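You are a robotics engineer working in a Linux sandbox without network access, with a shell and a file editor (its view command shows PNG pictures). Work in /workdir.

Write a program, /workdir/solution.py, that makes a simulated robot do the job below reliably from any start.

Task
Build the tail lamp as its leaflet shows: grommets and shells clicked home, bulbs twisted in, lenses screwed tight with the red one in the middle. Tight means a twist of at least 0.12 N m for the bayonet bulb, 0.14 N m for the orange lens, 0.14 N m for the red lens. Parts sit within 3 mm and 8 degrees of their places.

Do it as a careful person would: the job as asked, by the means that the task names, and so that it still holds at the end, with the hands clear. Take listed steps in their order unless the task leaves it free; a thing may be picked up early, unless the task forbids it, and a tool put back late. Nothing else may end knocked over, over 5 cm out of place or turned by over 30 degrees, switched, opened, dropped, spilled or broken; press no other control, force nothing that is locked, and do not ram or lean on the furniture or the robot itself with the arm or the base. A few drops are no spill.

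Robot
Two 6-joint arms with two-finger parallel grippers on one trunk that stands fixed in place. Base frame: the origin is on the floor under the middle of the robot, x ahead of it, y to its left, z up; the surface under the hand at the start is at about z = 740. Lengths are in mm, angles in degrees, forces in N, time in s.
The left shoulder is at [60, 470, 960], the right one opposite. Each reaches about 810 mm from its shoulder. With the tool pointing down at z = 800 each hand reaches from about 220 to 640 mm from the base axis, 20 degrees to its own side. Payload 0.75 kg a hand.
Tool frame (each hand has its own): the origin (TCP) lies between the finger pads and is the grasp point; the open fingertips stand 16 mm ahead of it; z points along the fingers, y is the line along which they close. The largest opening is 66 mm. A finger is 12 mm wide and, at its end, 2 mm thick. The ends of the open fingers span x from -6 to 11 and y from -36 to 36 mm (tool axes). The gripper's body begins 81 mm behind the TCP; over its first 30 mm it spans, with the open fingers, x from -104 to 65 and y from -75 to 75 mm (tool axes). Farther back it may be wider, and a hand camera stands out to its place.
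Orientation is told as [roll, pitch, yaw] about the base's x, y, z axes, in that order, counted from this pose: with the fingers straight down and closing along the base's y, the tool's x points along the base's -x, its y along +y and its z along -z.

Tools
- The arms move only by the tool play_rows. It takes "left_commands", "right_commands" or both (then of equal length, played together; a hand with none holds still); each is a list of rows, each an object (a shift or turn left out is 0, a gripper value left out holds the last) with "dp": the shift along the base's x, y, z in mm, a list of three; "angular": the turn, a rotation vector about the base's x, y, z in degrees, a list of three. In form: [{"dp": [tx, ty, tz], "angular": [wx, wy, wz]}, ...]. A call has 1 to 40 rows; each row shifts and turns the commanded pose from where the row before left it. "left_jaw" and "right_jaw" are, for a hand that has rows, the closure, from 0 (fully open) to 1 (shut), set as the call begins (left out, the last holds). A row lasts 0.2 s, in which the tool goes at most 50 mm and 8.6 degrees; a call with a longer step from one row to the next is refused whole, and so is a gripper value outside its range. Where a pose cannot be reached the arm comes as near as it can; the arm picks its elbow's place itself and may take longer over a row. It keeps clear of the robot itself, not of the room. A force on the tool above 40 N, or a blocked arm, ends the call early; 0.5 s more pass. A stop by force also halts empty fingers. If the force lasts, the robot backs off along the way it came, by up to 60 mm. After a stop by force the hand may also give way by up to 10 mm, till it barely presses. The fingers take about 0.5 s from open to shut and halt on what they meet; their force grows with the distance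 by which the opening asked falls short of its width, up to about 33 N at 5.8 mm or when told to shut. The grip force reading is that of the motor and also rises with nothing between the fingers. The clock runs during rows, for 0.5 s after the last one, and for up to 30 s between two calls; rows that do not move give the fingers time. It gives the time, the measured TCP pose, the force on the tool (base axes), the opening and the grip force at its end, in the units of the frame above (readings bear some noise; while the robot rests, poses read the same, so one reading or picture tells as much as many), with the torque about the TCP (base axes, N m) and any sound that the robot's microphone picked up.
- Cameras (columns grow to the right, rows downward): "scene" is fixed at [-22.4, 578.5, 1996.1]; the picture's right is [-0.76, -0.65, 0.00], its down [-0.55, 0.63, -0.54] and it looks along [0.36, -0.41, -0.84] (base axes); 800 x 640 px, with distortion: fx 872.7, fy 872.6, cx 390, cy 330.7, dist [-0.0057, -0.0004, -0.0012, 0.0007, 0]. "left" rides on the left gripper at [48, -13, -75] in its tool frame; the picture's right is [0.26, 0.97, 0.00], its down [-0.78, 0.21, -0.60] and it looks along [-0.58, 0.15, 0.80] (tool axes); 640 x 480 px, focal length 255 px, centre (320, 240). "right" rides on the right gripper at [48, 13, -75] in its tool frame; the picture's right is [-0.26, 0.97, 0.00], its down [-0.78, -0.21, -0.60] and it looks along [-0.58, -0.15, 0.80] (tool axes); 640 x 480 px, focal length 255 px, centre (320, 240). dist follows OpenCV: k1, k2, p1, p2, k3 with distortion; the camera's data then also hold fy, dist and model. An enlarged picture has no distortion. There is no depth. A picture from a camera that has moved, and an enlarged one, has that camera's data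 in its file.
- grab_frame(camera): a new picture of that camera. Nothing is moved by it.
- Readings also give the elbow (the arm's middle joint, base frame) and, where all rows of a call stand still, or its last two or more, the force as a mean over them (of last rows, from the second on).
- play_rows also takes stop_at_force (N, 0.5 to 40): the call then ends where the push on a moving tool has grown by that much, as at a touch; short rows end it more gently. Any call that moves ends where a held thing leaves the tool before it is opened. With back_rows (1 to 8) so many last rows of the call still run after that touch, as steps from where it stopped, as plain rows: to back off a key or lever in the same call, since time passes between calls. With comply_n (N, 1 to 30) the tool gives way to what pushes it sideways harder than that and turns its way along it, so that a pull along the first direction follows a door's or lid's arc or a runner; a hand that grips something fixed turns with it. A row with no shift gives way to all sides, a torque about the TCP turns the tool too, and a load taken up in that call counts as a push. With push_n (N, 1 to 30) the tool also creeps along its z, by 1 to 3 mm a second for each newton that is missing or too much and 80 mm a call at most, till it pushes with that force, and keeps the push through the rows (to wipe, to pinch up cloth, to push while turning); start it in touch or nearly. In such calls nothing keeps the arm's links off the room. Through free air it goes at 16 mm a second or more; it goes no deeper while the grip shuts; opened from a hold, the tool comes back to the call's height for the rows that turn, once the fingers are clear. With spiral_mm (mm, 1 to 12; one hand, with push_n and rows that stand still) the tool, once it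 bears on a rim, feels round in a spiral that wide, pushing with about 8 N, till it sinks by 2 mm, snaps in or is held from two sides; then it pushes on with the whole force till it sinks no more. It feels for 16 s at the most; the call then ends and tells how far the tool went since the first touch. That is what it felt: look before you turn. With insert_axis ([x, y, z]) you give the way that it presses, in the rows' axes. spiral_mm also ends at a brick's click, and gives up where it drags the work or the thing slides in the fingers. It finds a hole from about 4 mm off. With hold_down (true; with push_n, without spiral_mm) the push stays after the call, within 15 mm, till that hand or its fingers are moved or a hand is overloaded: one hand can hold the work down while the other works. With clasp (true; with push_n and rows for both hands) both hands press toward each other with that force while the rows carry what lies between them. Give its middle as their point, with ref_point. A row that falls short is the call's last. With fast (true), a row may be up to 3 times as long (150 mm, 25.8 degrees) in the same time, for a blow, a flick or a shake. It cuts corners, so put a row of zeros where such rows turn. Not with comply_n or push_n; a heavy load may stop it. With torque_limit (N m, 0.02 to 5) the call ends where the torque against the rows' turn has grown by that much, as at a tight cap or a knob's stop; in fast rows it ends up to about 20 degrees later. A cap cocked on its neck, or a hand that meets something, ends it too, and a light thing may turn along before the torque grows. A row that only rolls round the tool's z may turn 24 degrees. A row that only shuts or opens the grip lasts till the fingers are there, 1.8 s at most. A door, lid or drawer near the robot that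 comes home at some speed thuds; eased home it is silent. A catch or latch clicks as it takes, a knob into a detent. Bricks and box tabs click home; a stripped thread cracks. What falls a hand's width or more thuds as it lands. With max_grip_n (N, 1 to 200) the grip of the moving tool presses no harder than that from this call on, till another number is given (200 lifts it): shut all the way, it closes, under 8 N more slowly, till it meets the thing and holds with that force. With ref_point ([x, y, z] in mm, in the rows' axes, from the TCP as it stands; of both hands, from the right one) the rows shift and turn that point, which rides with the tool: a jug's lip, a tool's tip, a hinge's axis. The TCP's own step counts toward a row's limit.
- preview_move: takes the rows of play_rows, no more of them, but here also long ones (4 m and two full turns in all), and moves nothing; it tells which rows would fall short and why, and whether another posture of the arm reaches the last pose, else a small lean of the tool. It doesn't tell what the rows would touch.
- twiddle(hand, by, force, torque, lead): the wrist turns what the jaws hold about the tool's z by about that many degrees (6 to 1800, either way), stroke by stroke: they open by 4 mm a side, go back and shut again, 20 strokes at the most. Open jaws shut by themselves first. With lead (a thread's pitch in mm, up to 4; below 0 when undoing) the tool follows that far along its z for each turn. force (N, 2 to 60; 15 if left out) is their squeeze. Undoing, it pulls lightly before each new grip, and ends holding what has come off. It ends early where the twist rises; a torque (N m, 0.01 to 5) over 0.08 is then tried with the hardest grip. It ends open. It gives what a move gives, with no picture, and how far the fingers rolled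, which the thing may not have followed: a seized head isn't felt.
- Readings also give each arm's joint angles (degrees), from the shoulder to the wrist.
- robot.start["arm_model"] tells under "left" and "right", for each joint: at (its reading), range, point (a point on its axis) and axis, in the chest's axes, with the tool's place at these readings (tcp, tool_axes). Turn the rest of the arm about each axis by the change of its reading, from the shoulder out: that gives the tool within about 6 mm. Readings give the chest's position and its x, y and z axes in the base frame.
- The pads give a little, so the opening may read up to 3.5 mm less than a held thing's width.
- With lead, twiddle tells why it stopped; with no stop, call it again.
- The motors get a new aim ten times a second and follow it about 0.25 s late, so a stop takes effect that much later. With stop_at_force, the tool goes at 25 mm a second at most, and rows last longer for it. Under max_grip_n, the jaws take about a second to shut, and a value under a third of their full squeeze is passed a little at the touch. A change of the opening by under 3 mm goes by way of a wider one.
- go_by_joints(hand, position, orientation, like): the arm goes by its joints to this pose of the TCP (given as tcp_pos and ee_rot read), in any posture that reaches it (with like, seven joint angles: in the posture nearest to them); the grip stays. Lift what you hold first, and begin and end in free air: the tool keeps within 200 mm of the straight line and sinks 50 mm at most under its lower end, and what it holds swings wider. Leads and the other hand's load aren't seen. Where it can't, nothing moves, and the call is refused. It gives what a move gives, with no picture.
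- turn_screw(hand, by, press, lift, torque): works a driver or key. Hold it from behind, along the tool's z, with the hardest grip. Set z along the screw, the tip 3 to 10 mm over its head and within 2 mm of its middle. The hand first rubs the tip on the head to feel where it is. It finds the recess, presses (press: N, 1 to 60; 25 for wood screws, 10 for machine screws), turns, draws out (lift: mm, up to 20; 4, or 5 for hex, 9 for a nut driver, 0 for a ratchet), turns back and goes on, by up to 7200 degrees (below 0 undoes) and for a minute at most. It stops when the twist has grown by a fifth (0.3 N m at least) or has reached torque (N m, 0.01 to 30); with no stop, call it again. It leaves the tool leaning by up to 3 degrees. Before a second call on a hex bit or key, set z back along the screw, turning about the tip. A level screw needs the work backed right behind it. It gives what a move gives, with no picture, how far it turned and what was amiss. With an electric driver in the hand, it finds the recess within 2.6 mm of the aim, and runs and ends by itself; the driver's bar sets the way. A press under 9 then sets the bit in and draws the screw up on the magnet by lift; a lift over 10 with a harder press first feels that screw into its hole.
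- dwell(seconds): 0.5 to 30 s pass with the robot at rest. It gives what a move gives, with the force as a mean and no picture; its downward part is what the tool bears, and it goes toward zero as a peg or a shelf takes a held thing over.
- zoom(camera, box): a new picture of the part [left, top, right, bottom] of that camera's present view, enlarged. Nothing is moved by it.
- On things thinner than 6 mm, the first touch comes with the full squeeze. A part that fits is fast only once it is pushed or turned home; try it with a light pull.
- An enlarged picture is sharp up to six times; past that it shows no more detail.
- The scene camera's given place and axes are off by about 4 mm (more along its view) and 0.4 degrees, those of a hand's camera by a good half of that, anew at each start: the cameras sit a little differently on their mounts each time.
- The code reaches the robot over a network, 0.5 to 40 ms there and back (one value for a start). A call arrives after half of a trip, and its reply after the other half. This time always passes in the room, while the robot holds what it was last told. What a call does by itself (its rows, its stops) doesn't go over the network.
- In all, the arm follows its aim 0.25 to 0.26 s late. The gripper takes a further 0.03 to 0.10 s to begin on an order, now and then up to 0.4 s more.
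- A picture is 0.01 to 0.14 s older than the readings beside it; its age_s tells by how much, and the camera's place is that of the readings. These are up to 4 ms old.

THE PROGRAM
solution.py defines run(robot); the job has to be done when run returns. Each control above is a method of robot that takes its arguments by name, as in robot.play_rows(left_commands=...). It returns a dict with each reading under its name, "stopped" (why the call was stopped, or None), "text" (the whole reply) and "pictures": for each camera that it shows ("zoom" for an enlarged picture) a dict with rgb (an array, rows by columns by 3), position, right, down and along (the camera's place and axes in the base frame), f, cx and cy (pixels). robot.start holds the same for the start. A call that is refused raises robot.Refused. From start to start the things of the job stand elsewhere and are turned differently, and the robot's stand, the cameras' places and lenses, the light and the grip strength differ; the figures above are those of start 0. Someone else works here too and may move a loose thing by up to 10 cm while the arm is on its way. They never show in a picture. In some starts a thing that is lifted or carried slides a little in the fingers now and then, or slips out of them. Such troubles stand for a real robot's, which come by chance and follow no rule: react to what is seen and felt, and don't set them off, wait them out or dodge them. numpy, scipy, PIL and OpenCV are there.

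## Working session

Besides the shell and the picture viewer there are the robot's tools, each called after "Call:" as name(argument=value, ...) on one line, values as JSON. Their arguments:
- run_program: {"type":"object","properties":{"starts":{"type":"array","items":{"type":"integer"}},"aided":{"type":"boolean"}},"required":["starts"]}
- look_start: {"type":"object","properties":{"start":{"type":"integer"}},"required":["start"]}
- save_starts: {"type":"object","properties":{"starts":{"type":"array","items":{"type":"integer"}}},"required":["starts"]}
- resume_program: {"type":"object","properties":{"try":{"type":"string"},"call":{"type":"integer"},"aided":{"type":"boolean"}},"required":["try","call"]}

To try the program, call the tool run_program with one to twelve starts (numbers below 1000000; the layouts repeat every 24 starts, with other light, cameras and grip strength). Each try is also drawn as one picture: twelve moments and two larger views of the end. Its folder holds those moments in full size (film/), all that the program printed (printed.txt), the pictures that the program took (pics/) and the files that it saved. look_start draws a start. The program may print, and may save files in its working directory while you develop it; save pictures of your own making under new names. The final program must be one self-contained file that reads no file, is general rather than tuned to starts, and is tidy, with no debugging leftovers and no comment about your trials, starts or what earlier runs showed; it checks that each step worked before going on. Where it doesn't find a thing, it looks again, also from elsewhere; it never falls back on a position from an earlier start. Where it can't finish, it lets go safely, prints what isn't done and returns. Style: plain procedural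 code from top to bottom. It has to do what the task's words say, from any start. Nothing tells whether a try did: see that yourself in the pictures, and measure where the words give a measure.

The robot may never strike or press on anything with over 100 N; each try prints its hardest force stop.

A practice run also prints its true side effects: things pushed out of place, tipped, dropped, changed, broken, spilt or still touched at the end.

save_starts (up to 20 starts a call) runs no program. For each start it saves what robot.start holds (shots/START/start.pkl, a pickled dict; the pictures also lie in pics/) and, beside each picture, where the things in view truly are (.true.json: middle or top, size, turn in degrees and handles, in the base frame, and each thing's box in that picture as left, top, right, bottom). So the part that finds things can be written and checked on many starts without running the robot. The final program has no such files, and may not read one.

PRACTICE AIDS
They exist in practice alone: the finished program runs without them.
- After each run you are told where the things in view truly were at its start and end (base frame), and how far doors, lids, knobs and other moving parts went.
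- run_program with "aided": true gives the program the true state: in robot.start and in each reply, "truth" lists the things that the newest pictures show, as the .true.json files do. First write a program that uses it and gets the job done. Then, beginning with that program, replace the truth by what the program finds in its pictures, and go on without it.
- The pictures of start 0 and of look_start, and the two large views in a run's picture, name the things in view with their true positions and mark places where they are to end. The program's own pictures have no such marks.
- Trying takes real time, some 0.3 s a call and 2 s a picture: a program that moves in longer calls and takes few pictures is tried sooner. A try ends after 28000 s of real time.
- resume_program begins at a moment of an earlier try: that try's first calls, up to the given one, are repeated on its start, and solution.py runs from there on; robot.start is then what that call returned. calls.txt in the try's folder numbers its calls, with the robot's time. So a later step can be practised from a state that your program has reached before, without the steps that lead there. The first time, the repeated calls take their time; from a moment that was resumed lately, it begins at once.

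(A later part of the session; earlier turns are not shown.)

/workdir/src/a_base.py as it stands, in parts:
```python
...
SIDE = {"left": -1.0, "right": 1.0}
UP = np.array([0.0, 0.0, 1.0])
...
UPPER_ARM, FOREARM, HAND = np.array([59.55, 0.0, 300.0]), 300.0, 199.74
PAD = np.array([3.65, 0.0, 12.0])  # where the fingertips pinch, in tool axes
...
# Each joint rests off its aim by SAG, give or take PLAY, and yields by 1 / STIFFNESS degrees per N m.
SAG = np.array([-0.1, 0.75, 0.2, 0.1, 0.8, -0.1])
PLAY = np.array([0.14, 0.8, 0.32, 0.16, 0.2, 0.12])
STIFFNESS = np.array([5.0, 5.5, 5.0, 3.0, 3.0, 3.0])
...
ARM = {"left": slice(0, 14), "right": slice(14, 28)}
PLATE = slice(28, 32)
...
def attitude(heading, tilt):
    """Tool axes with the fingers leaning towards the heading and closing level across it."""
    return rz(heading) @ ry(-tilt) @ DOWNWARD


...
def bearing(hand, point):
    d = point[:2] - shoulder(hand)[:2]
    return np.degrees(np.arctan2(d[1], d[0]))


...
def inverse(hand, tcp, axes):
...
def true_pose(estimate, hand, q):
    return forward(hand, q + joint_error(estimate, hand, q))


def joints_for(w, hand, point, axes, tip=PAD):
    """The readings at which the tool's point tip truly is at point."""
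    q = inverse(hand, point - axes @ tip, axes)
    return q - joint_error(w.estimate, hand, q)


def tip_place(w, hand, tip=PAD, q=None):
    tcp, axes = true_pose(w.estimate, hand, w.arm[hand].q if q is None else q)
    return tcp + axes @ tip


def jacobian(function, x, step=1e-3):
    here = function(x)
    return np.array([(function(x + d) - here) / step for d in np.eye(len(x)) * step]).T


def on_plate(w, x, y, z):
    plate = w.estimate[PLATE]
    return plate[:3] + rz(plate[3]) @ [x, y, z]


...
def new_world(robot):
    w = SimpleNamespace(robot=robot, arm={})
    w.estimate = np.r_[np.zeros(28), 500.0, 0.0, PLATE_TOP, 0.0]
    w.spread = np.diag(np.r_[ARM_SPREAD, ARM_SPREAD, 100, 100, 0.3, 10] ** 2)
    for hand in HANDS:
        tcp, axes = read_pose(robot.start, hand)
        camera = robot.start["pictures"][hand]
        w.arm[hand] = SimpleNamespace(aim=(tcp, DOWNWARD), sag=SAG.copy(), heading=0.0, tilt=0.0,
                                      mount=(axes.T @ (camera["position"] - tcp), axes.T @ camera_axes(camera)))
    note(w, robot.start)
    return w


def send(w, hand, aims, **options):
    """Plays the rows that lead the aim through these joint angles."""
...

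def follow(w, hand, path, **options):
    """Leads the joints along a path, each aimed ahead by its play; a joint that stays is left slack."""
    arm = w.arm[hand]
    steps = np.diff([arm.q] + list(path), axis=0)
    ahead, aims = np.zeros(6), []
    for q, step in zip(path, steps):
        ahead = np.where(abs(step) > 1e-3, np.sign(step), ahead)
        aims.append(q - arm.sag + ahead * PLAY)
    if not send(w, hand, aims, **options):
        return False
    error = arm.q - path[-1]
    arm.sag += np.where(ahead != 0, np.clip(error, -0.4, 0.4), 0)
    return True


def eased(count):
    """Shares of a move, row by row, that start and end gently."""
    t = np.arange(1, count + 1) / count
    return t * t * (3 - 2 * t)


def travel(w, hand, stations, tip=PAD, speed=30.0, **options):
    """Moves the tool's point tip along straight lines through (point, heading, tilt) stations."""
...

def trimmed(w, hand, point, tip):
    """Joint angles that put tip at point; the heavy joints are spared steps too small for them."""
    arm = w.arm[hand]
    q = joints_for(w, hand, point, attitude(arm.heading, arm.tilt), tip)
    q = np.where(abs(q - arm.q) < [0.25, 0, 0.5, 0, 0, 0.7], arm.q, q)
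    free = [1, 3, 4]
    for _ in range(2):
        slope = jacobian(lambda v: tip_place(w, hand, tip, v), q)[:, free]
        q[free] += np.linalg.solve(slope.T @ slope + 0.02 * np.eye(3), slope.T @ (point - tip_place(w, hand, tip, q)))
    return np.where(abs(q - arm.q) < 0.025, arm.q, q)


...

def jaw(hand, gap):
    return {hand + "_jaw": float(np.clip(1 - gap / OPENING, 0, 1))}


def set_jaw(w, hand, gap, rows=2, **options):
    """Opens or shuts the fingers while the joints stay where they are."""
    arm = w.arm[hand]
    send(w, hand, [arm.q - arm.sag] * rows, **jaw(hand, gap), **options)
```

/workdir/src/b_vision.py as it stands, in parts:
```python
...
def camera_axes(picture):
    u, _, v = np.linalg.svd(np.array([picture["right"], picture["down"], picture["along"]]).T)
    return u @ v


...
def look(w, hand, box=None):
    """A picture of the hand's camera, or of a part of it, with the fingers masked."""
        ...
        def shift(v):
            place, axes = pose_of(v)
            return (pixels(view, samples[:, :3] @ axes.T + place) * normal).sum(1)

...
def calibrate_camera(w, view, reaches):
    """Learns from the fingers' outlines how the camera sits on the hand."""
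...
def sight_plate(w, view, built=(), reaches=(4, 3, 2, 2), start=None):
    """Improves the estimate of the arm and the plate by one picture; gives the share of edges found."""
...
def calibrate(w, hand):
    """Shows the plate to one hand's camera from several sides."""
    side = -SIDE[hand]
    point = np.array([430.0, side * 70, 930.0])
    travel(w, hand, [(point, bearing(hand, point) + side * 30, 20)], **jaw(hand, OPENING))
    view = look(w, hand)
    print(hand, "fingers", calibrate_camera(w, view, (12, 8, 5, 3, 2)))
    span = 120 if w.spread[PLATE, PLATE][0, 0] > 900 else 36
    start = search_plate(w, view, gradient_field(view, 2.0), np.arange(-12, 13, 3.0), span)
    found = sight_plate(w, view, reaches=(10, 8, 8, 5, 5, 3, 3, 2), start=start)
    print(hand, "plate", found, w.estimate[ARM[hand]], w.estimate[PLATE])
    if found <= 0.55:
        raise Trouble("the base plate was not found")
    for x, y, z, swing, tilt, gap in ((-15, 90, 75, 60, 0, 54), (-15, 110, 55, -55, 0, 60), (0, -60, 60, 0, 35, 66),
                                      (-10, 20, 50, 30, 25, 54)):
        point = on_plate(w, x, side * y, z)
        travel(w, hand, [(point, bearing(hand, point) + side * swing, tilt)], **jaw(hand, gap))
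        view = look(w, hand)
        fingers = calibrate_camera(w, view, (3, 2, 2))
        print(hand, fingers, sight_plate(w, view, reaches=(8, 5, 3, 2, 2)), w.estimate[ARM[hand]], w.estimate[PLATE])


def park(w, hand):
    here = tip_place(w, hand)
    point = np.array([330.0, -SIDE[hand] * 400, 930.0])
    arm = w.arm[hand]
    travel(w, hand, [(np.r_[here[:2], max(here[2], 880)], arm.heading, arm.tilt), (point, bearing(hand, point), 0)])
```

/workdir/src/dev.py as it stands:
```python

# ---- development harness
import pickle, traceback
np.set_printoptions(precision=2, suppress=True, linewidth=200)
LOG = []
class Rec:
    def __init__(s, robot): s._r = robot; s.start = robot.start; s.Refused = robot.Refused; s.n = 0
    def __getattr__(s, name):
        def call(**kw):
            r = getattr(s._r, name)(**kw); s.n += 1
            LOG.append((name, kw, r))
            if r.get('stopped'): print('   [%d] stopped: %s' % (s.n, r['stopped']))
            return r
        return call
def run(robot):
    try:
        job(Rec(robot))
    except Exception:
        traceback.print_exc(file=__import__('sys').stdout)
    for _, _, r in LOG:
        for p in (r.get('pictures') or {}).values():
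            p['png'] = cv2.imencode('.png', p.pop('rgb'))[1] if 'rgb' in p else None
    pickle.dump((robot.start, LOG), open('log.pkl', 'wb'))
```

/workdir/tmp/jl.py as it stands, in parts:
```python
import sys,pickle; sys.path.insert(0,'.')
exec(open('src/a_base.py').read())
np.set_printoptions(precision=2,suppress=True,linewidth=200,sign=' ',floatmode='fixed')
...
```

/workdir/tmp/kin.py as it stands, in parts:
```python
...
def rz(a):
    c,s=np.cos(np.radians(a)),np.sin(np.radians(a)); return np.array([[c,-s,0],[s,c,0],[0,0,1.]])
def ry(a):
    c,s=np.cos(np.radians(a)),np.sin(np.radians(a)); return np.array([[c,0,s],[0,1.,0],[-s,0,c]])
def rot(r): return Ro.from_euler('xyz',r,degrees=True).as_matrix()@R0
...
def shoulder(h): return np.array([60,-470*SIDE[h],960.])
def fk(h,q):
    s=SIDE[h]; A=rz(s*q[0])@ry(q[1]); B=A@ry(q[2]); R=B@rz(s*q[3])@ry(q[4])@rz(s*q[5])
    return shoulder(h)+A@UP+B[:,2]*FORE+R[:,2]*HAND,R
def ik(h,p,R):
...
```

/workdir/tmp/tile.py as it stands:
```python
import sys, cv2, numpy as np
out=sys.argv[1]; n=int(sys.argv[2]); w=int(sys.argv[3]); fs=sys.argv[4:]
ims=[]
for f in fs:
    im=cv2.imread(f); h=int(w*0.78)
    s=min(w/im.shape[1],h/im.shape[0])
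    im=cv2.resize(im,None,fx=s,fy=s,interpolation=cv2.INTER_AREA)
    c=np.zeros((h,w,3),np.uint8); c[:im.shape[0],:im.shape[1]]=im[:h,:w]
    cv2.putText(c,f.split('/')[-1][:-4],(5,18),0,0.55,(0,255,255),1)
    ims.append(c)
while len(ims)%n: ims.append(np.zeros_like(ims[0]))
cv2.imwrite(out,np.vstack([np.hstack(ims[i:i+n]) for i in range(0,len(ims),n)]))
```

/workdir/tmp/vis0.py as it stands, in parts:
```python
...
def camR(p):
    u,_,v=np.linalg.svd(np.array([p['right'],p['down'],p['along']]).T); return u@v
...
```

```bash
cd /workdir; python3 - <<'EOF'
s=open('src/a_base.py').read()
a=s.index('def follow('); b=s.index('def eased(')
s=s[:a]+'''def follow(w, hand, path, **options):
    """Leads the joints along a path, each aimed ahead by its play."""
    arm = w.arm[hand]
    aims = []
    for q, step in zip(path, np.diff([arm.q] + list(path), axis=0)):
        arm.ahead = np.where(abs(step) > 0.01, np.sign(step), arm.ahead)
        aims.append(q - SAG + arm.ahead * PLAY)
    return send(w, hand, aims, **options)


'''+s[b:]
a=s.index('def trimmed('); b=s.index('def jaw(')
s=s[:a]+'''def nudge(w, hand, shift, tip=PAD, **options):
    """Shifts tip a little with the shoulder and the wrist, which answer best to small steps."""
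    arm = w.arm[hand]
    slope = jacobian(lambda q: tip_place(w, hand, tip, q), arm.q)
    free = [1, 3, 4] if shift[2] else [3, 4]
    step = np.zeros(6)
    step[free] = np.linalg.solve(slope[:len(free), free], shift[:len(free)])
    ahead = np.where(abs(step) > 0.05, np.sign(step), arm.ahead)
    aim = inverse(hand, *arm.aim) + (ahead - arm.ahead) * PLAY * [0, 1, 0, 0.6, 0.6, 0]
    arm.ahead = ahead
    count = 1 + int(np.linalg.norm(shift) / 2)
    return send(w, hand, aim + np.outer(np.arange(1, count + 1) / count, step), **options)


def approach(w, hand, point, tip=PAD, within=0.5):
    """Lowers tip onto point in short steps, mending its side error on the way."""
    arm = w.arm[hand]
    if tip_place(w, hand, tip)[2] > point[2] + 12:
        travel(w, hand, [(point + 7 * UP, arm.heading, arm.tilt)], tip, speed=8)
    for _ in range(12):
        error = point - tip_place(w, hand, tip)
        aside = np.linalg.norm(error[:2])
        if aside < within and error[2] > -1:
            return True
        down = max(0.7 * error[2], -4) if error[2] < -1 else 0
        if not nudge(w, hand, np.r_[0.8 * error[:2] * (aside > within / 2), down], tip):
            break
    return False


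'''+s[b:]
s=s.replace("sag=SAG.copy(),","ahead=np.zeros(6),").replace('''    """Opens or shuts the fingers while the joints stay where they are."""
    arm = w.arm[hand]
    send(w, hand, [arm.q - arm.sag] * rows, **jaw(hand, gap), **options)''','''    """Opens or shuts the fingers; the shoulder is left slack so that it does not creep."""
    arm = w.arm[hand]
    aim = inverse(hand, *arm.aim)
    aim[1], arm.ahead[1] = arm.q[1] - SAG[1], 0
    send(w, hand, [aim] * rows, **jaw(hand, gap), **options)''')
s=s.replace("SAG = np.array([-0.1, 0.75, 0.2, 0.1, 0.8, -0.1])","SAG = np.array([-0.05, 0.85, 0.0, 0.2, 0.9, -0.1])").replace("PLAY = np.array([0.14, 0.8, 0.32, 0.16, 0.2, 0.12])","PLAY = np.array([0.12, 0.85, 0.3, 0.16, 0.2, 0.12])")
open('src/a_base.py','w').write(s)
s=open('src/b_vision.py').read()
s=s.replace('''    print(hand, "fingers", calibrate_camera(w, view, (12, 8, 5, 3, 2)))''','''    calibrate_camera(w, view, (12, 8, 5, 3, 2))''').replace('''    print(hand, "plate", found, w.estimate[ARM[hand]], w.estimate[PLATE])\n''','').replace('''        fingers = calibrate_camera(w, view, (3, 2, 2))
        print(hand, fingers, sight_plate(w, view, reaches=(8, 5, 3, 2, 2)), w.estimate[ARM[hand]], w.estimate[PLATE])''','''        calibrate_camera(w, view, (3, 2, 2))
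        sight_plate(w, view, reaches=(12, 8, 8, 5, 3, 2, 2))''')
open('src/b_vision.py','w').write(s)
EOF
cat > src/x3.py <<'EOF'
# name, radius, bottom at start, grip height, entry, seat, clear
K = dict(spring=('coil spring', 8.7, 748, 9.5, 12, 3.7, 32), disc=('brown rivet', 13, 756, 3.5, 26, 17.7, 34), shell=('holder shell', 15.5, 748, 18, 24, 0, 34),
         reflector=('chrome refl', 21.5, 740, 10, 40, 27, 48), bulb=('bayonet', 9.5, 744, 25, 40, 26, 52), lens=('orange lens', 28.5, 740, 38, 8.5, 0, 76), grommet=('mounting', 12.5, 751.5, 11, 0, -8, 20))
def least_tilt(w, hand, point):
    for tilt in range(0, 56, 2):
        q = joints_for(w, hand, point, attitude(bearing(hand, point), tilt))
        if q[1] < 66 and q[2] > (42 if tilt < 36 else 32): break
    return tilt
def heading_for(w, hand, point, tilt):
    for swing in range(0, 80, 5):
        hd = bearing(hand, point) - SIDE[hand] * swing
        if joints_for(w, hand, point, attitude(hd, tilt))[4] > 24: break
    return hd
def P(*a): print(*a, file=OUT, flush=True)
def state(w, hand, tip, ref):
    a = w.arm[hand]; s = [l for l in w.reply['text'].split('\n') if 'sound' in l or 'hear' in l]
    return '[%d] %s F%s M%s gap %.1f %s' % (w.robot.n, tip_place(w, hand, tip) - ref, a.force, a.moment, a.gap, s or '')
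def side_view(w, point, half=45):
    p = w.robot.start['pictures']['scene']; c = camera_axes(p).T @ (point - p['position']); u = c[:2] / c[2] * p['f'] + [p['cx'], p['cy']]; k = half * p['f'] / c[2]
    w.robot.zoom(camera='scene', box=[int(u[0] - k * 1.25), int(u[1] - k), int(u[0] + k * 1.25), int(u[1] + k)])
def push(w, hand, force, tip, rows=4):
    arm = w.arm[hand]; J = jacobian(lambda q: tip_place(w, hand, tip, q), arm.q)
    d = -force * J[2] * 57.3 / 1000 / STIFFNESS; aim = inverse(hand, *arm.aim)
    return send(w, hand, aim + np.outer(np.arange(1, rows + 1) / rows, d))
def truth(w, hand, name):
    r = w.robot.grab_frame(camera=hand); T = [t for t in r['truth'] if t['name'].startswith(name)]
    return sorted([np.array(t['middle'], float) for t in T], key=lambda m: np.linalg.norm(m - tip_place(w, hand)))
def do(w, hand, kind, y):
    name, r, z0, g, entry, seat, clear = K[kind]; arm = w.arm[hand]
    over = np.array([430., 300, 930]) if hand == 'left' else np.array([400. if kind in ('bulb', 'grommet') else 540, -230, 930])
    travel(w, hand, [(over, bearing(hand, over), 25)], **jaw(hand, min(66, 2 * r + 14)))
    xy = truth(w, hand, name)[0][:2]; gp = np.r_[xy, z0 + g]; goal = on_plate(w, 0, y, 0)
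    tilt = max(least_tilt(w, hand, gp), least_tilt(w, hand, goal + UP * (seat + g))); hd = heading_for(w, hand, gp, tilt)
    travel(w, hand, [(np.r_[xy, 860], hd, tilt), (np.r_[xy, gp[2] + (45 if kind == 'lens' else 35)], hd, tilt)])
    gp[:2] = truth(w, hand, name)[0][:2]; look(w, hand, [200, 40, 440, 220])
    ok = approach(w, hand, gp, within=.7); P(kind, 'tilt', tilt, 'at part', ok, state(w, hand, PAD, gp), arm.q)
    set_jaw(w, hand, 0, rows=4, max_grip_n=25); P(' shut', state(w, hand, PAD, gp), w.reply[hand + '_grasp_force'])
    tcp, ax = true_pose(w.estimate, hand, arm.q); tip = ax.T @ (gp - g * UP - tcp); tip[1] = 0
    side_view(w, gp)
    travel(w, hand, [(np.r_[gp[:2], 830 if kind != 'lens' else 850], hd, tilt)], tip, speed=20); look(w, hand, [220, 130, 420, 280])
    hd = heading_for(w, hand, goal + UP * (seat + g), tilt)
    travel(w, hand, [(np.r_[goal[:2], 830 if kind != 'lens' else 850], hd, tilt), (goal + UP * clear, hd, tilt)], tip)
    m = truth(w, hand, name)[0]; look(w, hand, [220, 130, 420, 280]); P(' hover', state(w, hand, tip, goal), 'truth-bottom', m - tip_place(w, hand, tip))
    ok = approach(w, hand, goal + UP * (entry + 2), tip); P(' entry', ok, state(w, hand, tip, goal))
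    for k in range(16):
        e = goal - tip_place(w, hand, tip); nudge(w, hand, np.r_[.5 * e[:2], -2.5], tip); P('   ', state(w, hand, tip, goal))
        if arm.force[2] > 7: break
    if kind in ('shell', 'grommet'):
        for k in range(5):
            push(w, hand, 5, tip); P('  push', state(w, hand, tip, goal))
            if arm.force[2] > 28: break
    side_view(w, goal + UP * 25)
    follow(w, hand, [arm.q] * 2); set_jaw(w, hand, min(66, 2 * r + 9), rows=3); P(' open', state(w, hand, tip, goal))
    here = tip_place(w, hand); travel(w, hand, [(here + UP * 45, hd, tilt)], speed=10)
    P(' truth', truth(w, hand, name)[0] - goal); side_view(w, goal + UP * 25)
    travel(w, hand, [(np.r_[here[:2], 890], hd, tilt)])
def job(robot):
    global OUT
    OUT = open('notes.txt', 'w'); w = new_world(robot); y = {347: 82, 373: 0}.get(int(robot.start['left_tcp_pos'][0]), -82)
    park(w, 'left'); calibrate(w, 'right'); park(w, 'right'); calibrate(w, 'left'); P(w.estimate)
    for k in ('spring', 'disc', 'shell'): do(w, 'left', k, y)
    park(w, 'left')
    for k in ('grommet', 'reflector', 'bulb', 'lens'): do(w, 'right', k, -136 if k == 'grommet' else y)
    park(w, 'right')
EOF
cat src/a_base.py src/b_vision.py src/x3.py src/dev.py > solution.py; python3 -c "import solution"; cat shots/21/pics/*left*.true.json | head -c 600
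```

```text
{"time_s": 0.0, "things": [{"name": "coil spring", "centre": [401.0, 349.0, 755.0], "size": [18.0, 18.0, 14.0], "yaw": -88.0, "tilt": 0, "foot_top_z": [748.0, 762.0], "box": [380, 155, 392, 168]}, {"name": "brown rivet disc", "centre": [459.0, 351.0, 759.0], "size": [26.0, 26.0, 6.0], "yaw": -88.0, "tilt": 0, "foot_top_z": [756.0, 762.0], "box": [366, 187, 381, 201]}, {"name": "chrome reflector", "centre": [609.0, -155.0, 747.0], "size": [43.0, 43.0, 14.0], "yaw": -100.0, "tilt": 0, "foot_top_z": [740.0, 754.0]}, {"name": "coil spring", "centre": [403.0, 289.0, 755.0], "size": [18.0, 18.0, 14.
```

```bash
cd /workdir; sed -i "s/t\['middle'\]/t['centre']/" src/x3.py; cat src/a_base.py src/b_vision.py src/x3.py src/dev.py > solution.py; python3 - <<'EOF'
import json,glob,collections
c=collections.Counter()
for f in glob.glob('shots/*/pics/*.true.json'):
    for t in json.load(open(f))['things']: c[(t['name'],tuple(t.get('foot_top_z',())),round(t['size'][0]) if 'size' in t else 0)]+=1
print([k for k in c.items() if k[1]>5])
EOF
```

```text
[(('coil spring', (748.0, 762.0), 18), 216), (('brown rivet disc', (756.0, 762.0), 26), 216), (('chrome reflector', (740.0, 754.0), 43), 213), (('holder shell', (748.0, 787.0), 31), 216), (('bayonet bulb', (744.0, 781.0), 19), 147), (('orange lens', (740.0, 808.0), 57), 72), (('red lens', (740.0, 808.0), 57), 72)]
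```

Call:
run_program(starts=[9,0,21], aided=true)

```text
start 9: the program ran to its end; ended at 162 s after 135 calls; force stops 1, the hardest at 40 N; side effects: none; picture: runs/017_start9/film.png
truly, at the start (base frame, mm): coil spring middle [419.0, 331.0, 755.0], turned -75.0 degrees; brown rivet disc middle [475.0, 346.0, 759.0], turned -75.0 degrees; chrome reflector middle [552.0, -158.0, 747.0], turned -100.0 degrees; coil spring middle [435.0, 273.0, 755.0], turned -5.0 degrees; brown rivet disc middle [491.0, 288.0, 759.0], turned -50.0 degrees; chrome reflector middle [618.0, -274.0, 747.0], turned -93.0 degrees; coil spring middle [450.0, 215.0, 755.0], turned 65.0 degrees; brown rivet disc middle [506.0, 231.0, 759.0], turned -25.0 degrees; chrome reflector middle [534.0, -314.0, 747.0], turned -82.0 degrees; holder shell middle [531.0, 361.0, 767.0], turned -75.0 degrees; bayonet bulb middle [466.0, -178.0, 762.0], turned -101.0 degrees; orange lens middle [699.0, -255.0, 774.0], turned -98.0 degrees; holder shell middle [547.0, 304.0, 767.0], turned -75.0 degrees; bayonet bulb middle [457.0, -222.0, 762.0], turned -101.0 degrees; red lens middle [619.0, -44.0, 774.0], turned -89.0 degrees; holder shell middle [562.0, 246.0, 767.0], turned -75.0 degrees
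truly, at the end (base frame, mm): coil spring middle [418.0, 329.0, 755.0], turned -75.0 degrees; brown rivet disc middle [473.0, 343.0, 759.0], turned -75.0 degrees; chrome reflector middle [552.0, -158.0, 747.0], turned -100.0 degrees; coil spring middle [495.0, 107.0, 777.0], turned 46.0 degrees; chrome reflector middle [618.0, -274.0, 747.0], turned -93.0 degrees; coil spring middle [450.0, 213.0, 755.0], turned 65.0 degrees; brown rivet disc middle [505.0, 226.0, 759.0], turned -25.0 degrees; chrome reflector middle [534.0, -314.0, 747.0], turned -82.0 degrees; holder shell middle [530.0, 359.0, 767.0], turned -75.0 degrees; bayonet bulb middle [466.0, -178.0, 762.0], turned -101.0 degrees; orange lens middle [699.0, -255.0, 774.0], turned -98.0 degrees; holder shell middle [504.0, 93.0, 798.0], turned -92.0 degrees; bayonet bulb middle [457.0, -222.0, 762.0], turned -101.0 degrees; red lens middle [619.0, -44.0, 774.0], turned -89.0 degrees; holder shell middle [562.0, 243.0, 767.0], turned -75.0 degrees; bayonet bulb middle [449.0, -266.0, 762.0], turned -101.0 degrees
   [129] stopped: stopped in row 7 (left hand): the force on the tool passed its limit at 40 N (the readings are from after the stop); the commanded pose is now the measured one
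Traceback (most recent call last):
  File "solution.py", line 621, in run
    job(Rec(robot))
    ~~~^^^^^^^^^^^^
  File "solution.py", line 603, in job
    for k in ('grommet', 'reflector', 'bulb', 'lens'): do(w, 'right', k, -136 if k == 'grommet' else y)
                                                       ~~^^^^^^^^^^^^^^^^^^^^^^^^^^^^^^^^^^^^^^^^^^^^^^
  File "solution.py", line 572, in do
    xy = truth(w, hand, name)[0][:2]; gp = np.r_[xy, z0 + g]; goal = on_plate(w, 0, y, 0)
         ~~~~~~~~~~~~~~~~~~~~^^^
IndexError: list index out of range

start 0: the program ran to its end; ended at 181 s after 147 calls; force stops 1, the hardest at 40 N; side effects: none; picture: runs/017_start0/film.png
truly, at the start (base frame, mm): coil spring middle [410.0, 399.0, 755.0], turned -124.0 degrees; brown rivet disc middle [459.0, 367.0, 759.0], turned -124.0 degrees; chrome reflector middle [486.0, -195.0, 747.0], turned -57.0 degrees; coil spring middle [377.0, 349.0, 755.0], turned -54.0 degrees; brown rivet disc middle [425.0, 317.0, 759.0], turned -99.0 degrees; chrome reflector middle [562.0, -155.0, 747.0], turned -69.0 degrees; coil spring middle [344.0, 299.0, 755.0], turned 16.0 degrees; brown rivet disc middle [392.0, 267.0, 759.0], turned -74.0 degrees; chrome reflector middle [494.0, -359.0, 747.0], turned -65.0 degrees; holder shell middle [507.0, 334.0, 767.0], turned -124.0 degrees; bayonet bulb middle [387.0, -97.0, 762.0], turned -99.0 degrees; orange lens middle [642.0, -261.0, 774.0], turned -95.0 degrees; holder shell middle [474.0, 284.0, 767.0], turned -124.0 degrees; bayonet bulb middle [379.0, -141.0, 762.0], turned -99.0 degrees; red lens middle [649.0, -136.0, 774.0], turned -88.0 degrees; holder shell middle [440.0, 235.0, 767.0], turned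 -124.0 degrees
truly, at the end (base frame, mm): coil spring middle [412.0, 393.0, 755.0], turned -123.0 degrees; brown rivet disc middle [460.0, 360.0, 759.0], turned -124.0 degrees; chrome reflector middle [486.0, -195.0, 747.0], turned -57.0 degrees; brown rivet disc middle [427.0, 310.0, 759.0], turned -112.0 degrees; chrome reflector middle [562.0, -155.0, 747.0], turned -69.0 degrees; brown rivet disc middle [394.0, 259.0, 759.0], turned -74.0 degrees; chrome reflector middle [494.0, -359.0, 747.0], turned -65.0 degrees; holder shell middle [509.0, 329.0, 767.0], turned -124.0 degrees; bayonet bulb middle [387.0, -97.0, 762.0], turned -99.0 degrees; orange lens middle [642.0, -261.0, 774.0], turned -95.0 degrees; holder shell middle [495.0, 25.0, 787.0], turned -138.0 degrees; bayonet bulb middle [379.0, -141.0, 762.0], turned -99.0 degrees; red lens middle [649.0, -136.0, 774.0], turned -88.0 degrees; holder shell middle [442.0, 229.0, 767.0], turned -124.0 degrees; bayonet bulb middle [372.0, -186.0, 762.0], turned -99.0 degrees; orange lens middle [735.0, -242.0, 774.0], turned -71.0 degrees
   [141] stopped: stopped in row 6 (left hand): the force on the tool passed its limit at 40 N (the readings are from after the stop); the commanded pose is now the measured one
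   [144] stopped: stopped in row 7 (left hand): the arm was blocked (hand on something outside); the commanded pose is now the measured one
Traceback (most recent call last):
  File "solution.py", line 621, in run
    job(Rec(robot))
    ~~~^^^^^^^^^^^^
  File "solution.py", line 603, in job
    for k in ('grommet', 'reflector', 'bulb', 'lens'): do(w, 'right', k, -136 if k == 'grommet' else y)
                                                       ~~^^^^^^^^^^^^^^^^^^^^^^^^^^^^^^^^^^^^^^^^^^^^^^
  File "solution.py", line 572, in do
    xy = truth(w, hand, name)[0][:2]; gp = np.r_[xy, z0 + g]; goal = on_plate(w, 0, y, 0)
         ~~~~~~~~~~~~~~~~~~~~^^^
IndexError: list index out of range

start 21: the program ran to its end; ended at 173 s after 139 calls; force stops 1, the hardest at 40 N; side effects: none; picture: runs/017_start21/film.png
truly, at the start (base frame, mm): coil spring middle [401.0, 349.0, 755.0], turned -88.0 degrees; brown rivet disc middle [459.0, 351.0, 759.0], turned -88.0 degrees; chrome reflector middle [609.0, -155.0, 747.0], turned -100.0 degrees; coil spring middle [403.0, 289.0, 755.0], turned -18.0 degrees; brown rivet disc middle [460.0, 291.0, 759.0], turned -63.0 degrees; chrome reflector middle [543.0, -239.0, 747.0], turned -90.0 degrees; coil spring middle [404.0, 229.0, 755.0], turned 52.0 degrees; brown rivet disc middle [462.0, 231.0, 759.0], turned -38.0 degrees; chrome reflector middle [467.0, -376.0, 747.0], turned -63.0 degrees; holder shell middle [517.0, 353.0, 767.0], turned -88.0 degrees; bayonet bulb middle [369.0, -91.0, 762.0], turned -62.0 degrees; orange lens middle [615.0, -248.0, 774.0], turned -92.0 degrees; holder shell middle [518.0, 293.0, 767.0], turned -88.0 degrees; bayonet bulb middle [391.0, -131.0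, 762.0], turned -62.0 degrees; red lens middle [613.0, -67.0, 774.0], turned -111.0 degrees; holder shell middle [520.0, 233.0, 767.0], turned -88.0 degrees
truly, at the end (base frame, mm): coil spring middle [401.0, 348.0, 755.0], turned -88.0 degrees; brown rivet disc middle [459.0, 350.0, 759.0], turned -88.0 degrees; chrome reflector middle [609.0, -155.0, 747.0], turned -100.0 degrees; coil spring middle [495.0, -58.0, 777.0], turned -81.0 degrees; brown rivet disc middle [502.0, -69.0, 779.0], turned -143.0 degrees; chrome reflector middle [543.0, -239.0, 747.0], turned -90.0 degrees; coil spring middle [405.0, 227.0, 755.0], turned 52.0 degrees; brown rivet disc middle [463.0, 230.0, 759.0], turned -38.0 degrees; chrome reflector middle [467.0, -376.0, 747.0], turned -63.0 degrees; holder shell middle [517.0, 352.0, 767.0], turned -88.0 degrees; bayonet bulb middle [369.0, -91.0, 762.0], turned -62.0 degrees; orange lens middle [615.0, -248.0, 774.0], turned -92.0 degrees; holder shell middle [209.0, 86.0, 756.0], turned 65.0 degrees; bayonet bulb middle [391.0, -131.0, 762.0], turned -62.0 degrees; red lens middle [613.0, -67.0, 774.0], turned -111.0 degrees; holder shell middle [521.0, 232.0, 767.0], turned -88.0 degrees
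   [133] stopped: stopped in row 6 (left hand): the force on the tool passed its limit at 40 N (the readings are from after the stop); the commanded pose is now the measured one
   [136] stopped: stopped in row 6 (left hand): the arm was blocked (hand on something outside); the commanded pose is now the measured one
Traceback (most recent call last):
  File "solution.py", line 621, in run
    job(Rec(robot))
    ~~~^^^^^^^^^^^^
  File "solution.py", line 603, in job
    for k in ('grommet', 'reflector', 'bulb', 'lens'): do(w, 'right', k, -136 if k == 'grommet' else y)
                                                       ~~^^^^^^^^^^^^^^^^^^^^^^^^^^^^^^^^^^^^^^^^^^^^^^
  File "solution.py", line 572, in do
    xy = truth(w, hand, name)[0][:2]; gp = np.r_[xy, z0 + g]; goal = on_plate(w, 0, y, 0)
         ~~~~~~~~~~~~~~~~~~~~^^^
IndexError: list index out of range
```

```bash
cd /workdir; cut -c1-170 runs/017_start9/notes.txt; ls runs/017_start9/pics/*.png | xargs -n1 basename | tr '\n' ' '
```

```text
[ -0.63  -0.63   0.54   0.83  -1.14   2.24   0.21  -0.     1.87   1.22  -0.59   0.02  -0.1   -0.32  -0.2   -0.04  -0.28   1.32  -1.88  -1.34   0.09   0.29  -2.54  -1.52  
 501.91  28.01 766.06   0.38]
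spring tilt 0 at part True [31] [ 0.34 -0.23  0.72] F[-1.3  1.1  1.3] M[0.04 0.06 0.  ] gap 30.9  [30.67 36.58 94.88 -0.8  49.34 -0.11]
 shut [32] [ 1.7  -1.16  2.43] F[ 3.9 -1.5  0.3] M[0.   0.09 0.01] gap 15.5  20.6
 hover [38] [-0.7  -0.19 32.7 ] F[ 1.6 -1.   1.3] M[0.07 0.06 0.03] gap 15.5  truth-bottom [-2.67 -5.82  9.25]
 entry True [44] [ 0.12  0.13 12.29] F[ 1.5 -1.1  1.3] M[0.11 0.06 0.  ] gap 15.5 
    [45] [-0.32  0.12 11.  ] F[-4.2  3.3  0.3] M[0.04 0.01 0.01] gap 15.5 
    [46] [0.35 0.03 9.8 ] F[-1.6  0.6  2.8] M[ 0.12  0.12 -0.02] gap 15.5 
    [47] [0.45 0.03 9.4 ] F[-6.3  5.   4.8] M[ 0.07  0.09 -0.01] gap 15.5 
    [48] [0.55 0.03 9.3 ] F[-6.4  5.9  8.1] M[0.12 0.18 0.  ] gap 15.5 
 open [51] [ 0.79 -0.14  7.99] F[ 5.1 -5.6  0.3] M[0.07 0.06 0.02] gap 26.7 
 truth [-6.37 -3.01 10.94]
disc tilt 0 at part True [66] [ 0.1   0.39 -1.64] F[-0.6 -0.4  0.7] M[ 0.04 -0.1  -0.01] gap 39.4  [23.34 39.95 88.22 -0.46 53.32 -2.48]
 shut [67] [-0.75  0.56 -1.64] F[ 2.4 -0.7 -0.3] M[ 0.02  0.06 -0.03] gap 24.4  22.2
 hover [73] [ 1.72  1.92 34.15] F[ 0.9 -0.1  0.3] M[ 0.07  0.04 -0.01] gap 24.4  truth-bottom [-4.09 -4.93  3.8 ]
 entry True [77] [ 0.19  0.31 26.95] F[-3.2  2.1  1.2] M[-0.02  0.07 -0.02] gap 24.4 
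    [78] [ 0.73  0.08 26.06] F[-2.5  3.1  0.7] M[0.07 0.11 0.02] gap 24.4 
    [79] [ 0.95 -0.22 23.07] F[-1.7  2.6  1.3] M[0.05 0.11 0.03] gap 24.4 
    [80] [ 0.21 -1.31 22.29] F[-3.6  1.6  3.8] M[0.15 0.1  0.02] gap 24.4 
    [81] [ 0.77 -1.66 22.27] F[-1.5  1.4  7.5] M[-0.03  0.03  0.05] gap 24.4 
 open [84] [ 0.84 -1.41 21.76] F[ 0.3 -0.5 -1.1] M[-0.08 -0.06  0.01] gap 35.3 
 truth [ -3.37 -16.01  12.94]
shell tilt 0 at part True [98] [-0.26  0.12 -2.44] F[ 0.5 -0.4 -0.1] M[ 0.01  0.07 -0.03] gap 45.3  [19.73 46.72 73.32 -0.64 61.03 -2.66]
 shut [99] [-0.08  1.03 -2.24] F[ 3.2 -0.7  0.9] M[0.01 0.11 0.04] gap 29.9  22.7
 hover [105] [ 1.25 -1.37 34.33] F[ 1.6 -0.9 -0.1] M[0.07 0.09 0.02] gap 29.9  truth-bottom [-3.62 -4.64 20.62]
 entry True [112] [-0.01 -0.42 25.93] F[-3.7  2.8  0.7] M[-0.03 -0.06 -0.01] gap 29.9 
    [113] [ 0.64 -0.94 23.14] F[ 0.6 -0.7  1.1] M[0.05 0.06 0.  ] gap 29.9 
    [114] [ 0.89 -1.07 22.24] F[ 1.4 -1.8  1.3] M[0.03 0.05 0.02] gap 29.9 
    [115] [ 0.65 -0.84 21.54] F[-2.6  1.9  0.8] M[-0.03 -0.02 -0.01] gap 29.9 
    [116] [ 0.56 -1.04 21.14] F[-0.2 -0.5  2.3] M[ 0.08  0.07 -0.02] gap 29.9 
    [117] [-0.61 -1.27 16.93] F[-4.4  3.1  3.9] M[-0.13 -0.02  0.01] gap 29.9 
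    [118] [-0.5  -1.36 16.93] F[-2.7  0.4  4.1] M[0.   0.02 0.01] gap 29.9 
    [119] [ 0.18 -2.07 16.43] F[ 1.2 -1.8  5.2] M[-0.01  0.1   0.01] gap 29.9 
    [120] [ 0.69 -2.19 15.63] F[ 2.5 -3.9 12.5] M[0.03 0.14 0.02] gap 29.9 
  push [121] [ 0.65 -1.93 15.62] F[-3.5  1.8 12.1] M[-0.05 -0.05  0.04] gap 30.0 
  push [122] [ 0.72 -1.58 13.82] F[ 4.1 -3.5 15.6] M[ 0.01  0.08 -0.04] gap 30.0 
  push [123] [-0.42 -0.37 10.62] F[-0.5  0.4 16.6] M[-0.16 -0.08 -0.04] gap 29.6 
  push [124] [-1.7   0.9   5.63] F[ 5.  -5.  15.6] M[ 0.04  0.04 -0.02] gap 30.1 
  push [125] [-6.46  4.97 -8.05] F[ 8.  -6.9 13.3] M[-0.07  0.09  0.06] gap 26.6 
 open [128] [-5.41  4.58 -8.07] F[ 0.8 -0.7 -0.4] M[ 0.03 -0.12  0.03] gap 29.3 
 truth [-5.37 -2.01 35.94]
000_left.png 000_right.png 000_scene.png 004_right.png 006_right.png 009_right.png 011_right.png 014_right.png 018_left.png 020_left.png 023_left.png 025_left.png 028_left.png 030_left.png 033_left.png 034_zoom.png 041_zoom.png 043_zoom.png 046_left.png 047_zoom.png 059_zoom.png 064_left.png 065_zoom.png 069_left.png 072_left.png 073_zoom.png 082_zoom.png 084_zoom.png 087_left.png 088_zoom.png 098_zoom.png 102_left.png 103_zoom.png 107_left.png 110_left.png 111_zoom.png 119_zoom.png 121_zoom.png 123_left.png 124_zoom.png 148_zoom.png 152_left.png 153_zoom.png 158_right.png 
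```

```bash
cd /workdir; cat > tmp/err2.py <<'EOF'
import sys; sys.path.insert(0,'tmp')
from vis0 import *
from kin import *
import pickle
from scipy.optimize import least_squares
np.set_printoptions(precision=2,suppress=True,linewidth=190)
D,use=pickle.load(open('tmp/fits2.pkl','rb'))
def fk2(h,q,a):
    s=SIDE[h]; A=Ro.from_rotvec([a[6],a[7],0],degrees=True).as_matrix()@rz(s*q[0])@ry(q[1]); B=A@ry(q[2]); R=B@rz(s*q[3])@ry(q[4])@rz(s*q[5])
    return shoulder(h)+a[:3]+A@(UP+[0,0,a[3]])+B[:,2]*(FORE+a[4])+R[:,2]*(HAND+a[5]),R
for s in (9,15):
 for h in ('left','right'):
  U=[o for o in use if o['s']==s and o['h']==h and not (s==9 and o['i']==64)]
  for o in U:
    o['q6']=ik(h,o['r'][h+'_tcp_pos'],rot(o['r'][h+'_ee_rot'])); p,R=fk(h,o['q6']); o['mc']=R.T@(o['pic']['position']-p); o['mr']=R.T@camR(o['pic'])
  for name,pr in (('none',[0,0,0]),('shoulder',[1,0,0]),('links',[0,1,0]),('tilt',[0,0,1]),('all',[1,1,1])):
    sig=np.r_[np.full(6,3.),[1.5]*3,[.2]*3,[5*pr[0]+1e-4]*3,[3*pr[1]+1e-4]*2,1e-4,[.5*pr[2]+1e-5]*2,.5,.3,.3]
    def res(a,full=False):
        raw=[]
        for o in U:
            q=o['q6']; sg=np.zeros(6); sg[1]=a[20]*(np.sin(np.radians(q[1]+11))+np.sin(np.radians(q[1]+q[2]))-1.7); sg[2]=a[21]*(np.sin(np.radians(q[1]+q[2]))-.9); sg[4]=a[22]*np.sin(np.radians(q[1]+q[2]+q[4]))
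            p,R=fk2(h,q+a[:6]+sg,a[12:20])
            c=p+R@(o['mc']+a[6:9]); C=R@Ro.from_rotvec(a[9:12],degrees=True).as_matrix()@o['mr']
            Rr=C.T; t=C.T@(np.array([495,25,766])-c)
            tc=o['mr'].T@(-o['mc']+[0,0,15]); e=Rr.T@(tc-t)-o['R'].T@(tc-o['t']); raw.append(np.r_[e,Ro.from_matrix(o['R'].T@Rr).as_rotvec(degrees=True)])
        raw=np.array(raw); return raw if full else np.r_[(raw/[.2,.2,.2,.1,.2,.1]).ravel(),a/sig]
    f=least_squares(res,np.zeros(23),loss='soft_l1',x_scale=sig); r=res(f.x,True)
    print(s,h,name,'cost %.0f'%f.cost,f.x[:6],f.x[6:9],f.x[12:17],f.x[18:])
EOF
python3 tmp/err2.py
```

```text
9 left none cost 101 [-0.05 -1.21  1.47  0.89 -1.36  2.66] [1.93 0.87 0.72] [-0.  0. -0. -0. -0.] [0.   0.   0.11 0.43 0.3 ]
9 left shoulder cost 62 [-0.12 -0.45  0.08  1.   -0.95  2.52] [1.45 0.65 0.09] [-3.59  2.89 -0.52  0.    0.  ] [ 0.   -0.   -0.14 -0.05  0.14]
9 left links cost 86 [-0.06 -0.84  0.77  0.88 -1.14  2.65] [1.88 0.67 0.29] [-0.    0.   -0.   -1.5  -1.32] [ 0.    0.    0.04 -0.28  0.18]
9 left tilt cost 98 [-0.07 -1.84  1.45  0.93 -1.31  2.61] [1.88 0.87 0.82] [-0.  0. -0. -0. -0.] [0.42 0.48 0.1  0.58 0.38]
9 left all cost 60 [-0.08  0.14 -0.05  1.04 -0.98  2.56] [1.35 0.68 0.17] [-4.22  3.9  -0.59  0.72  0.01] [-0.27 -0.4  -0.24 -0.03  0.12]
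9 right none cost 146 [ 0.1  -1.61  2.19  1.38 -2.54 -0.34] [-1.55 -2.06  5.16] [-0. -0. -0. -0. -0.] [-0.   -0.    0.54  1.8   0.38]
9 right shoulder cost 52 [-0.47 -0.56  0.17  1.35 -1.81 -0.89] [-2.78 -2.12  2.66] [-8.54 -0.04 -3.21  0.   -0.  ] [-0.   -0.    0.46 -0.3   0.06]
9 right links cost 95 [ 0.07 -0.84  0.94  1.47 -2.1  -0.4 ] [-2.44 -1.73  4.36] [-0.    0.    0.   -1.89 -2.78] [-0.   -0.    0.55 -1.22  0.11]
9 right tilt cost 143 [ 0.12 -1.76  2.21  1.52 -2.56 -0.35] [-1.61 -2.15  5.24] [-0. -0. -0. -0. -0.] [-0.25 -0.07  0.42  2.28  0.35]
9 right all cost 42 [-0.44 -0.39  0.03  1.47 -1.84 -0.89] [-2.88 -2.19  2.69] [-9.16 -0.96 -3.59  1.42 -0.49] [-0.13 -0.13  0.11  0.01  0.04]
15 left none cost 199 [-0.36  2.12 -3.25 -1.33  4.19 -0.44] [-0.38 -0.48 -3.45] [ 0. -0.  0.  0.  0.] [ 0.   -0.   -0.59 -0.2  -0.26]
15 left shoulder cost 72 [ 0.22 -0.05  0.03 -1.3   3.32  0.14] [ 0.84 -0.25 -0.82] [10.97 -2.72 -1.23  0.   -0.  ] [ 0.   -0.    0.21 -0.07  0.06]
15 left links cost 138 [-0.32  1.6  -1.6  -1.32  3.28 -0.38] [ 0.35  0.05 -1.86] [ 0.   -0.   -0.    6.78  0.02] [ 0.   -0.   -1.33  2.01  0.19]
15 left tilt cost 170 [-0.27  3.44 -2.89 -1.19  3.88 -0.38] [-0.65 -0.24 -3.4 ] [ 0. -0.  0.  0.  0.] [-0.67 -1.42 -0.62 -0.31 -0.49]
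15 left all cost 40 [ 0.44  0.4   0.15 -1.02  3.02  0.29] [ 0.64 -0.13  0.37] [11.42 -0.68  0.46  0.79 -0.02] [ 0.08 -0.6  -0.04  0.02  0.07]
15 right none cost 153 [-0.07  1.04 -1.56 -0.96  1.87  3.12] [-2.12 -0.74 -2.14] [0. 0. 0. 0. 0.] [-0.   -0.    0.07 -1.76 -0.17]
15 right shoulder cost 122 [ 0.21 -0.05 -0.11 -0.93  1.69  3.39] [-1.81 -0.52 -1.57] [ 4.98  0.62 -2.31  0.   -0.  ] [-0.   -0.    0.32 -0.94 -0.14]
15 right links cost 121 [-0.08  1.99 -1.8  -0.95  1.66  3.11] [-1.71 -0.72 -1.79] [ 0.   -0.   -0.    7.54 -6.09] [-0.   -0.   -1.86 -0.23 -0.07]
15 right tilt cost 129 [ 0.    1.4  -1.22 -0.77  1.62  3.16] [-2.27 -0.95 -1.7 ] [ 0. -0. -0.  0.  0.] [ 0.04 -0.74 -0.04 -1.37 -0.23]
15 right all cost 78 [ 0.58  1.36 -0.43 -0.57  1.44  3.7 ] [-2.01 -0.66 -0.26] [ 6.7  -2.61 -0.33  2.42 -2.51] [ 0.22 -0.98 -0.55 -0.67 -0.15]
```

```bash
cd /workdir; P=runs/017_start9/pics; Q=runs/017_start21/pics; ls $Q/*zoom.png | xargs -n1 basename | tr '\n' ' '; Z=($(ls $Q/*zoom.png)); python3 tmp/tile.py tmp/a.png 4 400 $P/034_zoom.png $P/047_zoom.png $P/073_zoom.png $P/088_zoom.png $P/111_zoom.png $P/124_zoom.png ${Z[3]} ${Z[9]} ${Z[15]} ${Z[1]} ${Z[4]} ${Z[13]}
```

```text
035_zoom.png 043_zoom.png 045_zoom.png 049_zoom.png 070_zoom.png 076_zoom.png 084_zoom.png 091_zoom.png 093_zoom.png 097_zoom.png 109_zoom.png 115_zoom.png 122_zoom.png 128_zoom.png 131_zoom.png 134_zoom.png 153_zoom.png 158_zoom.png 
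```

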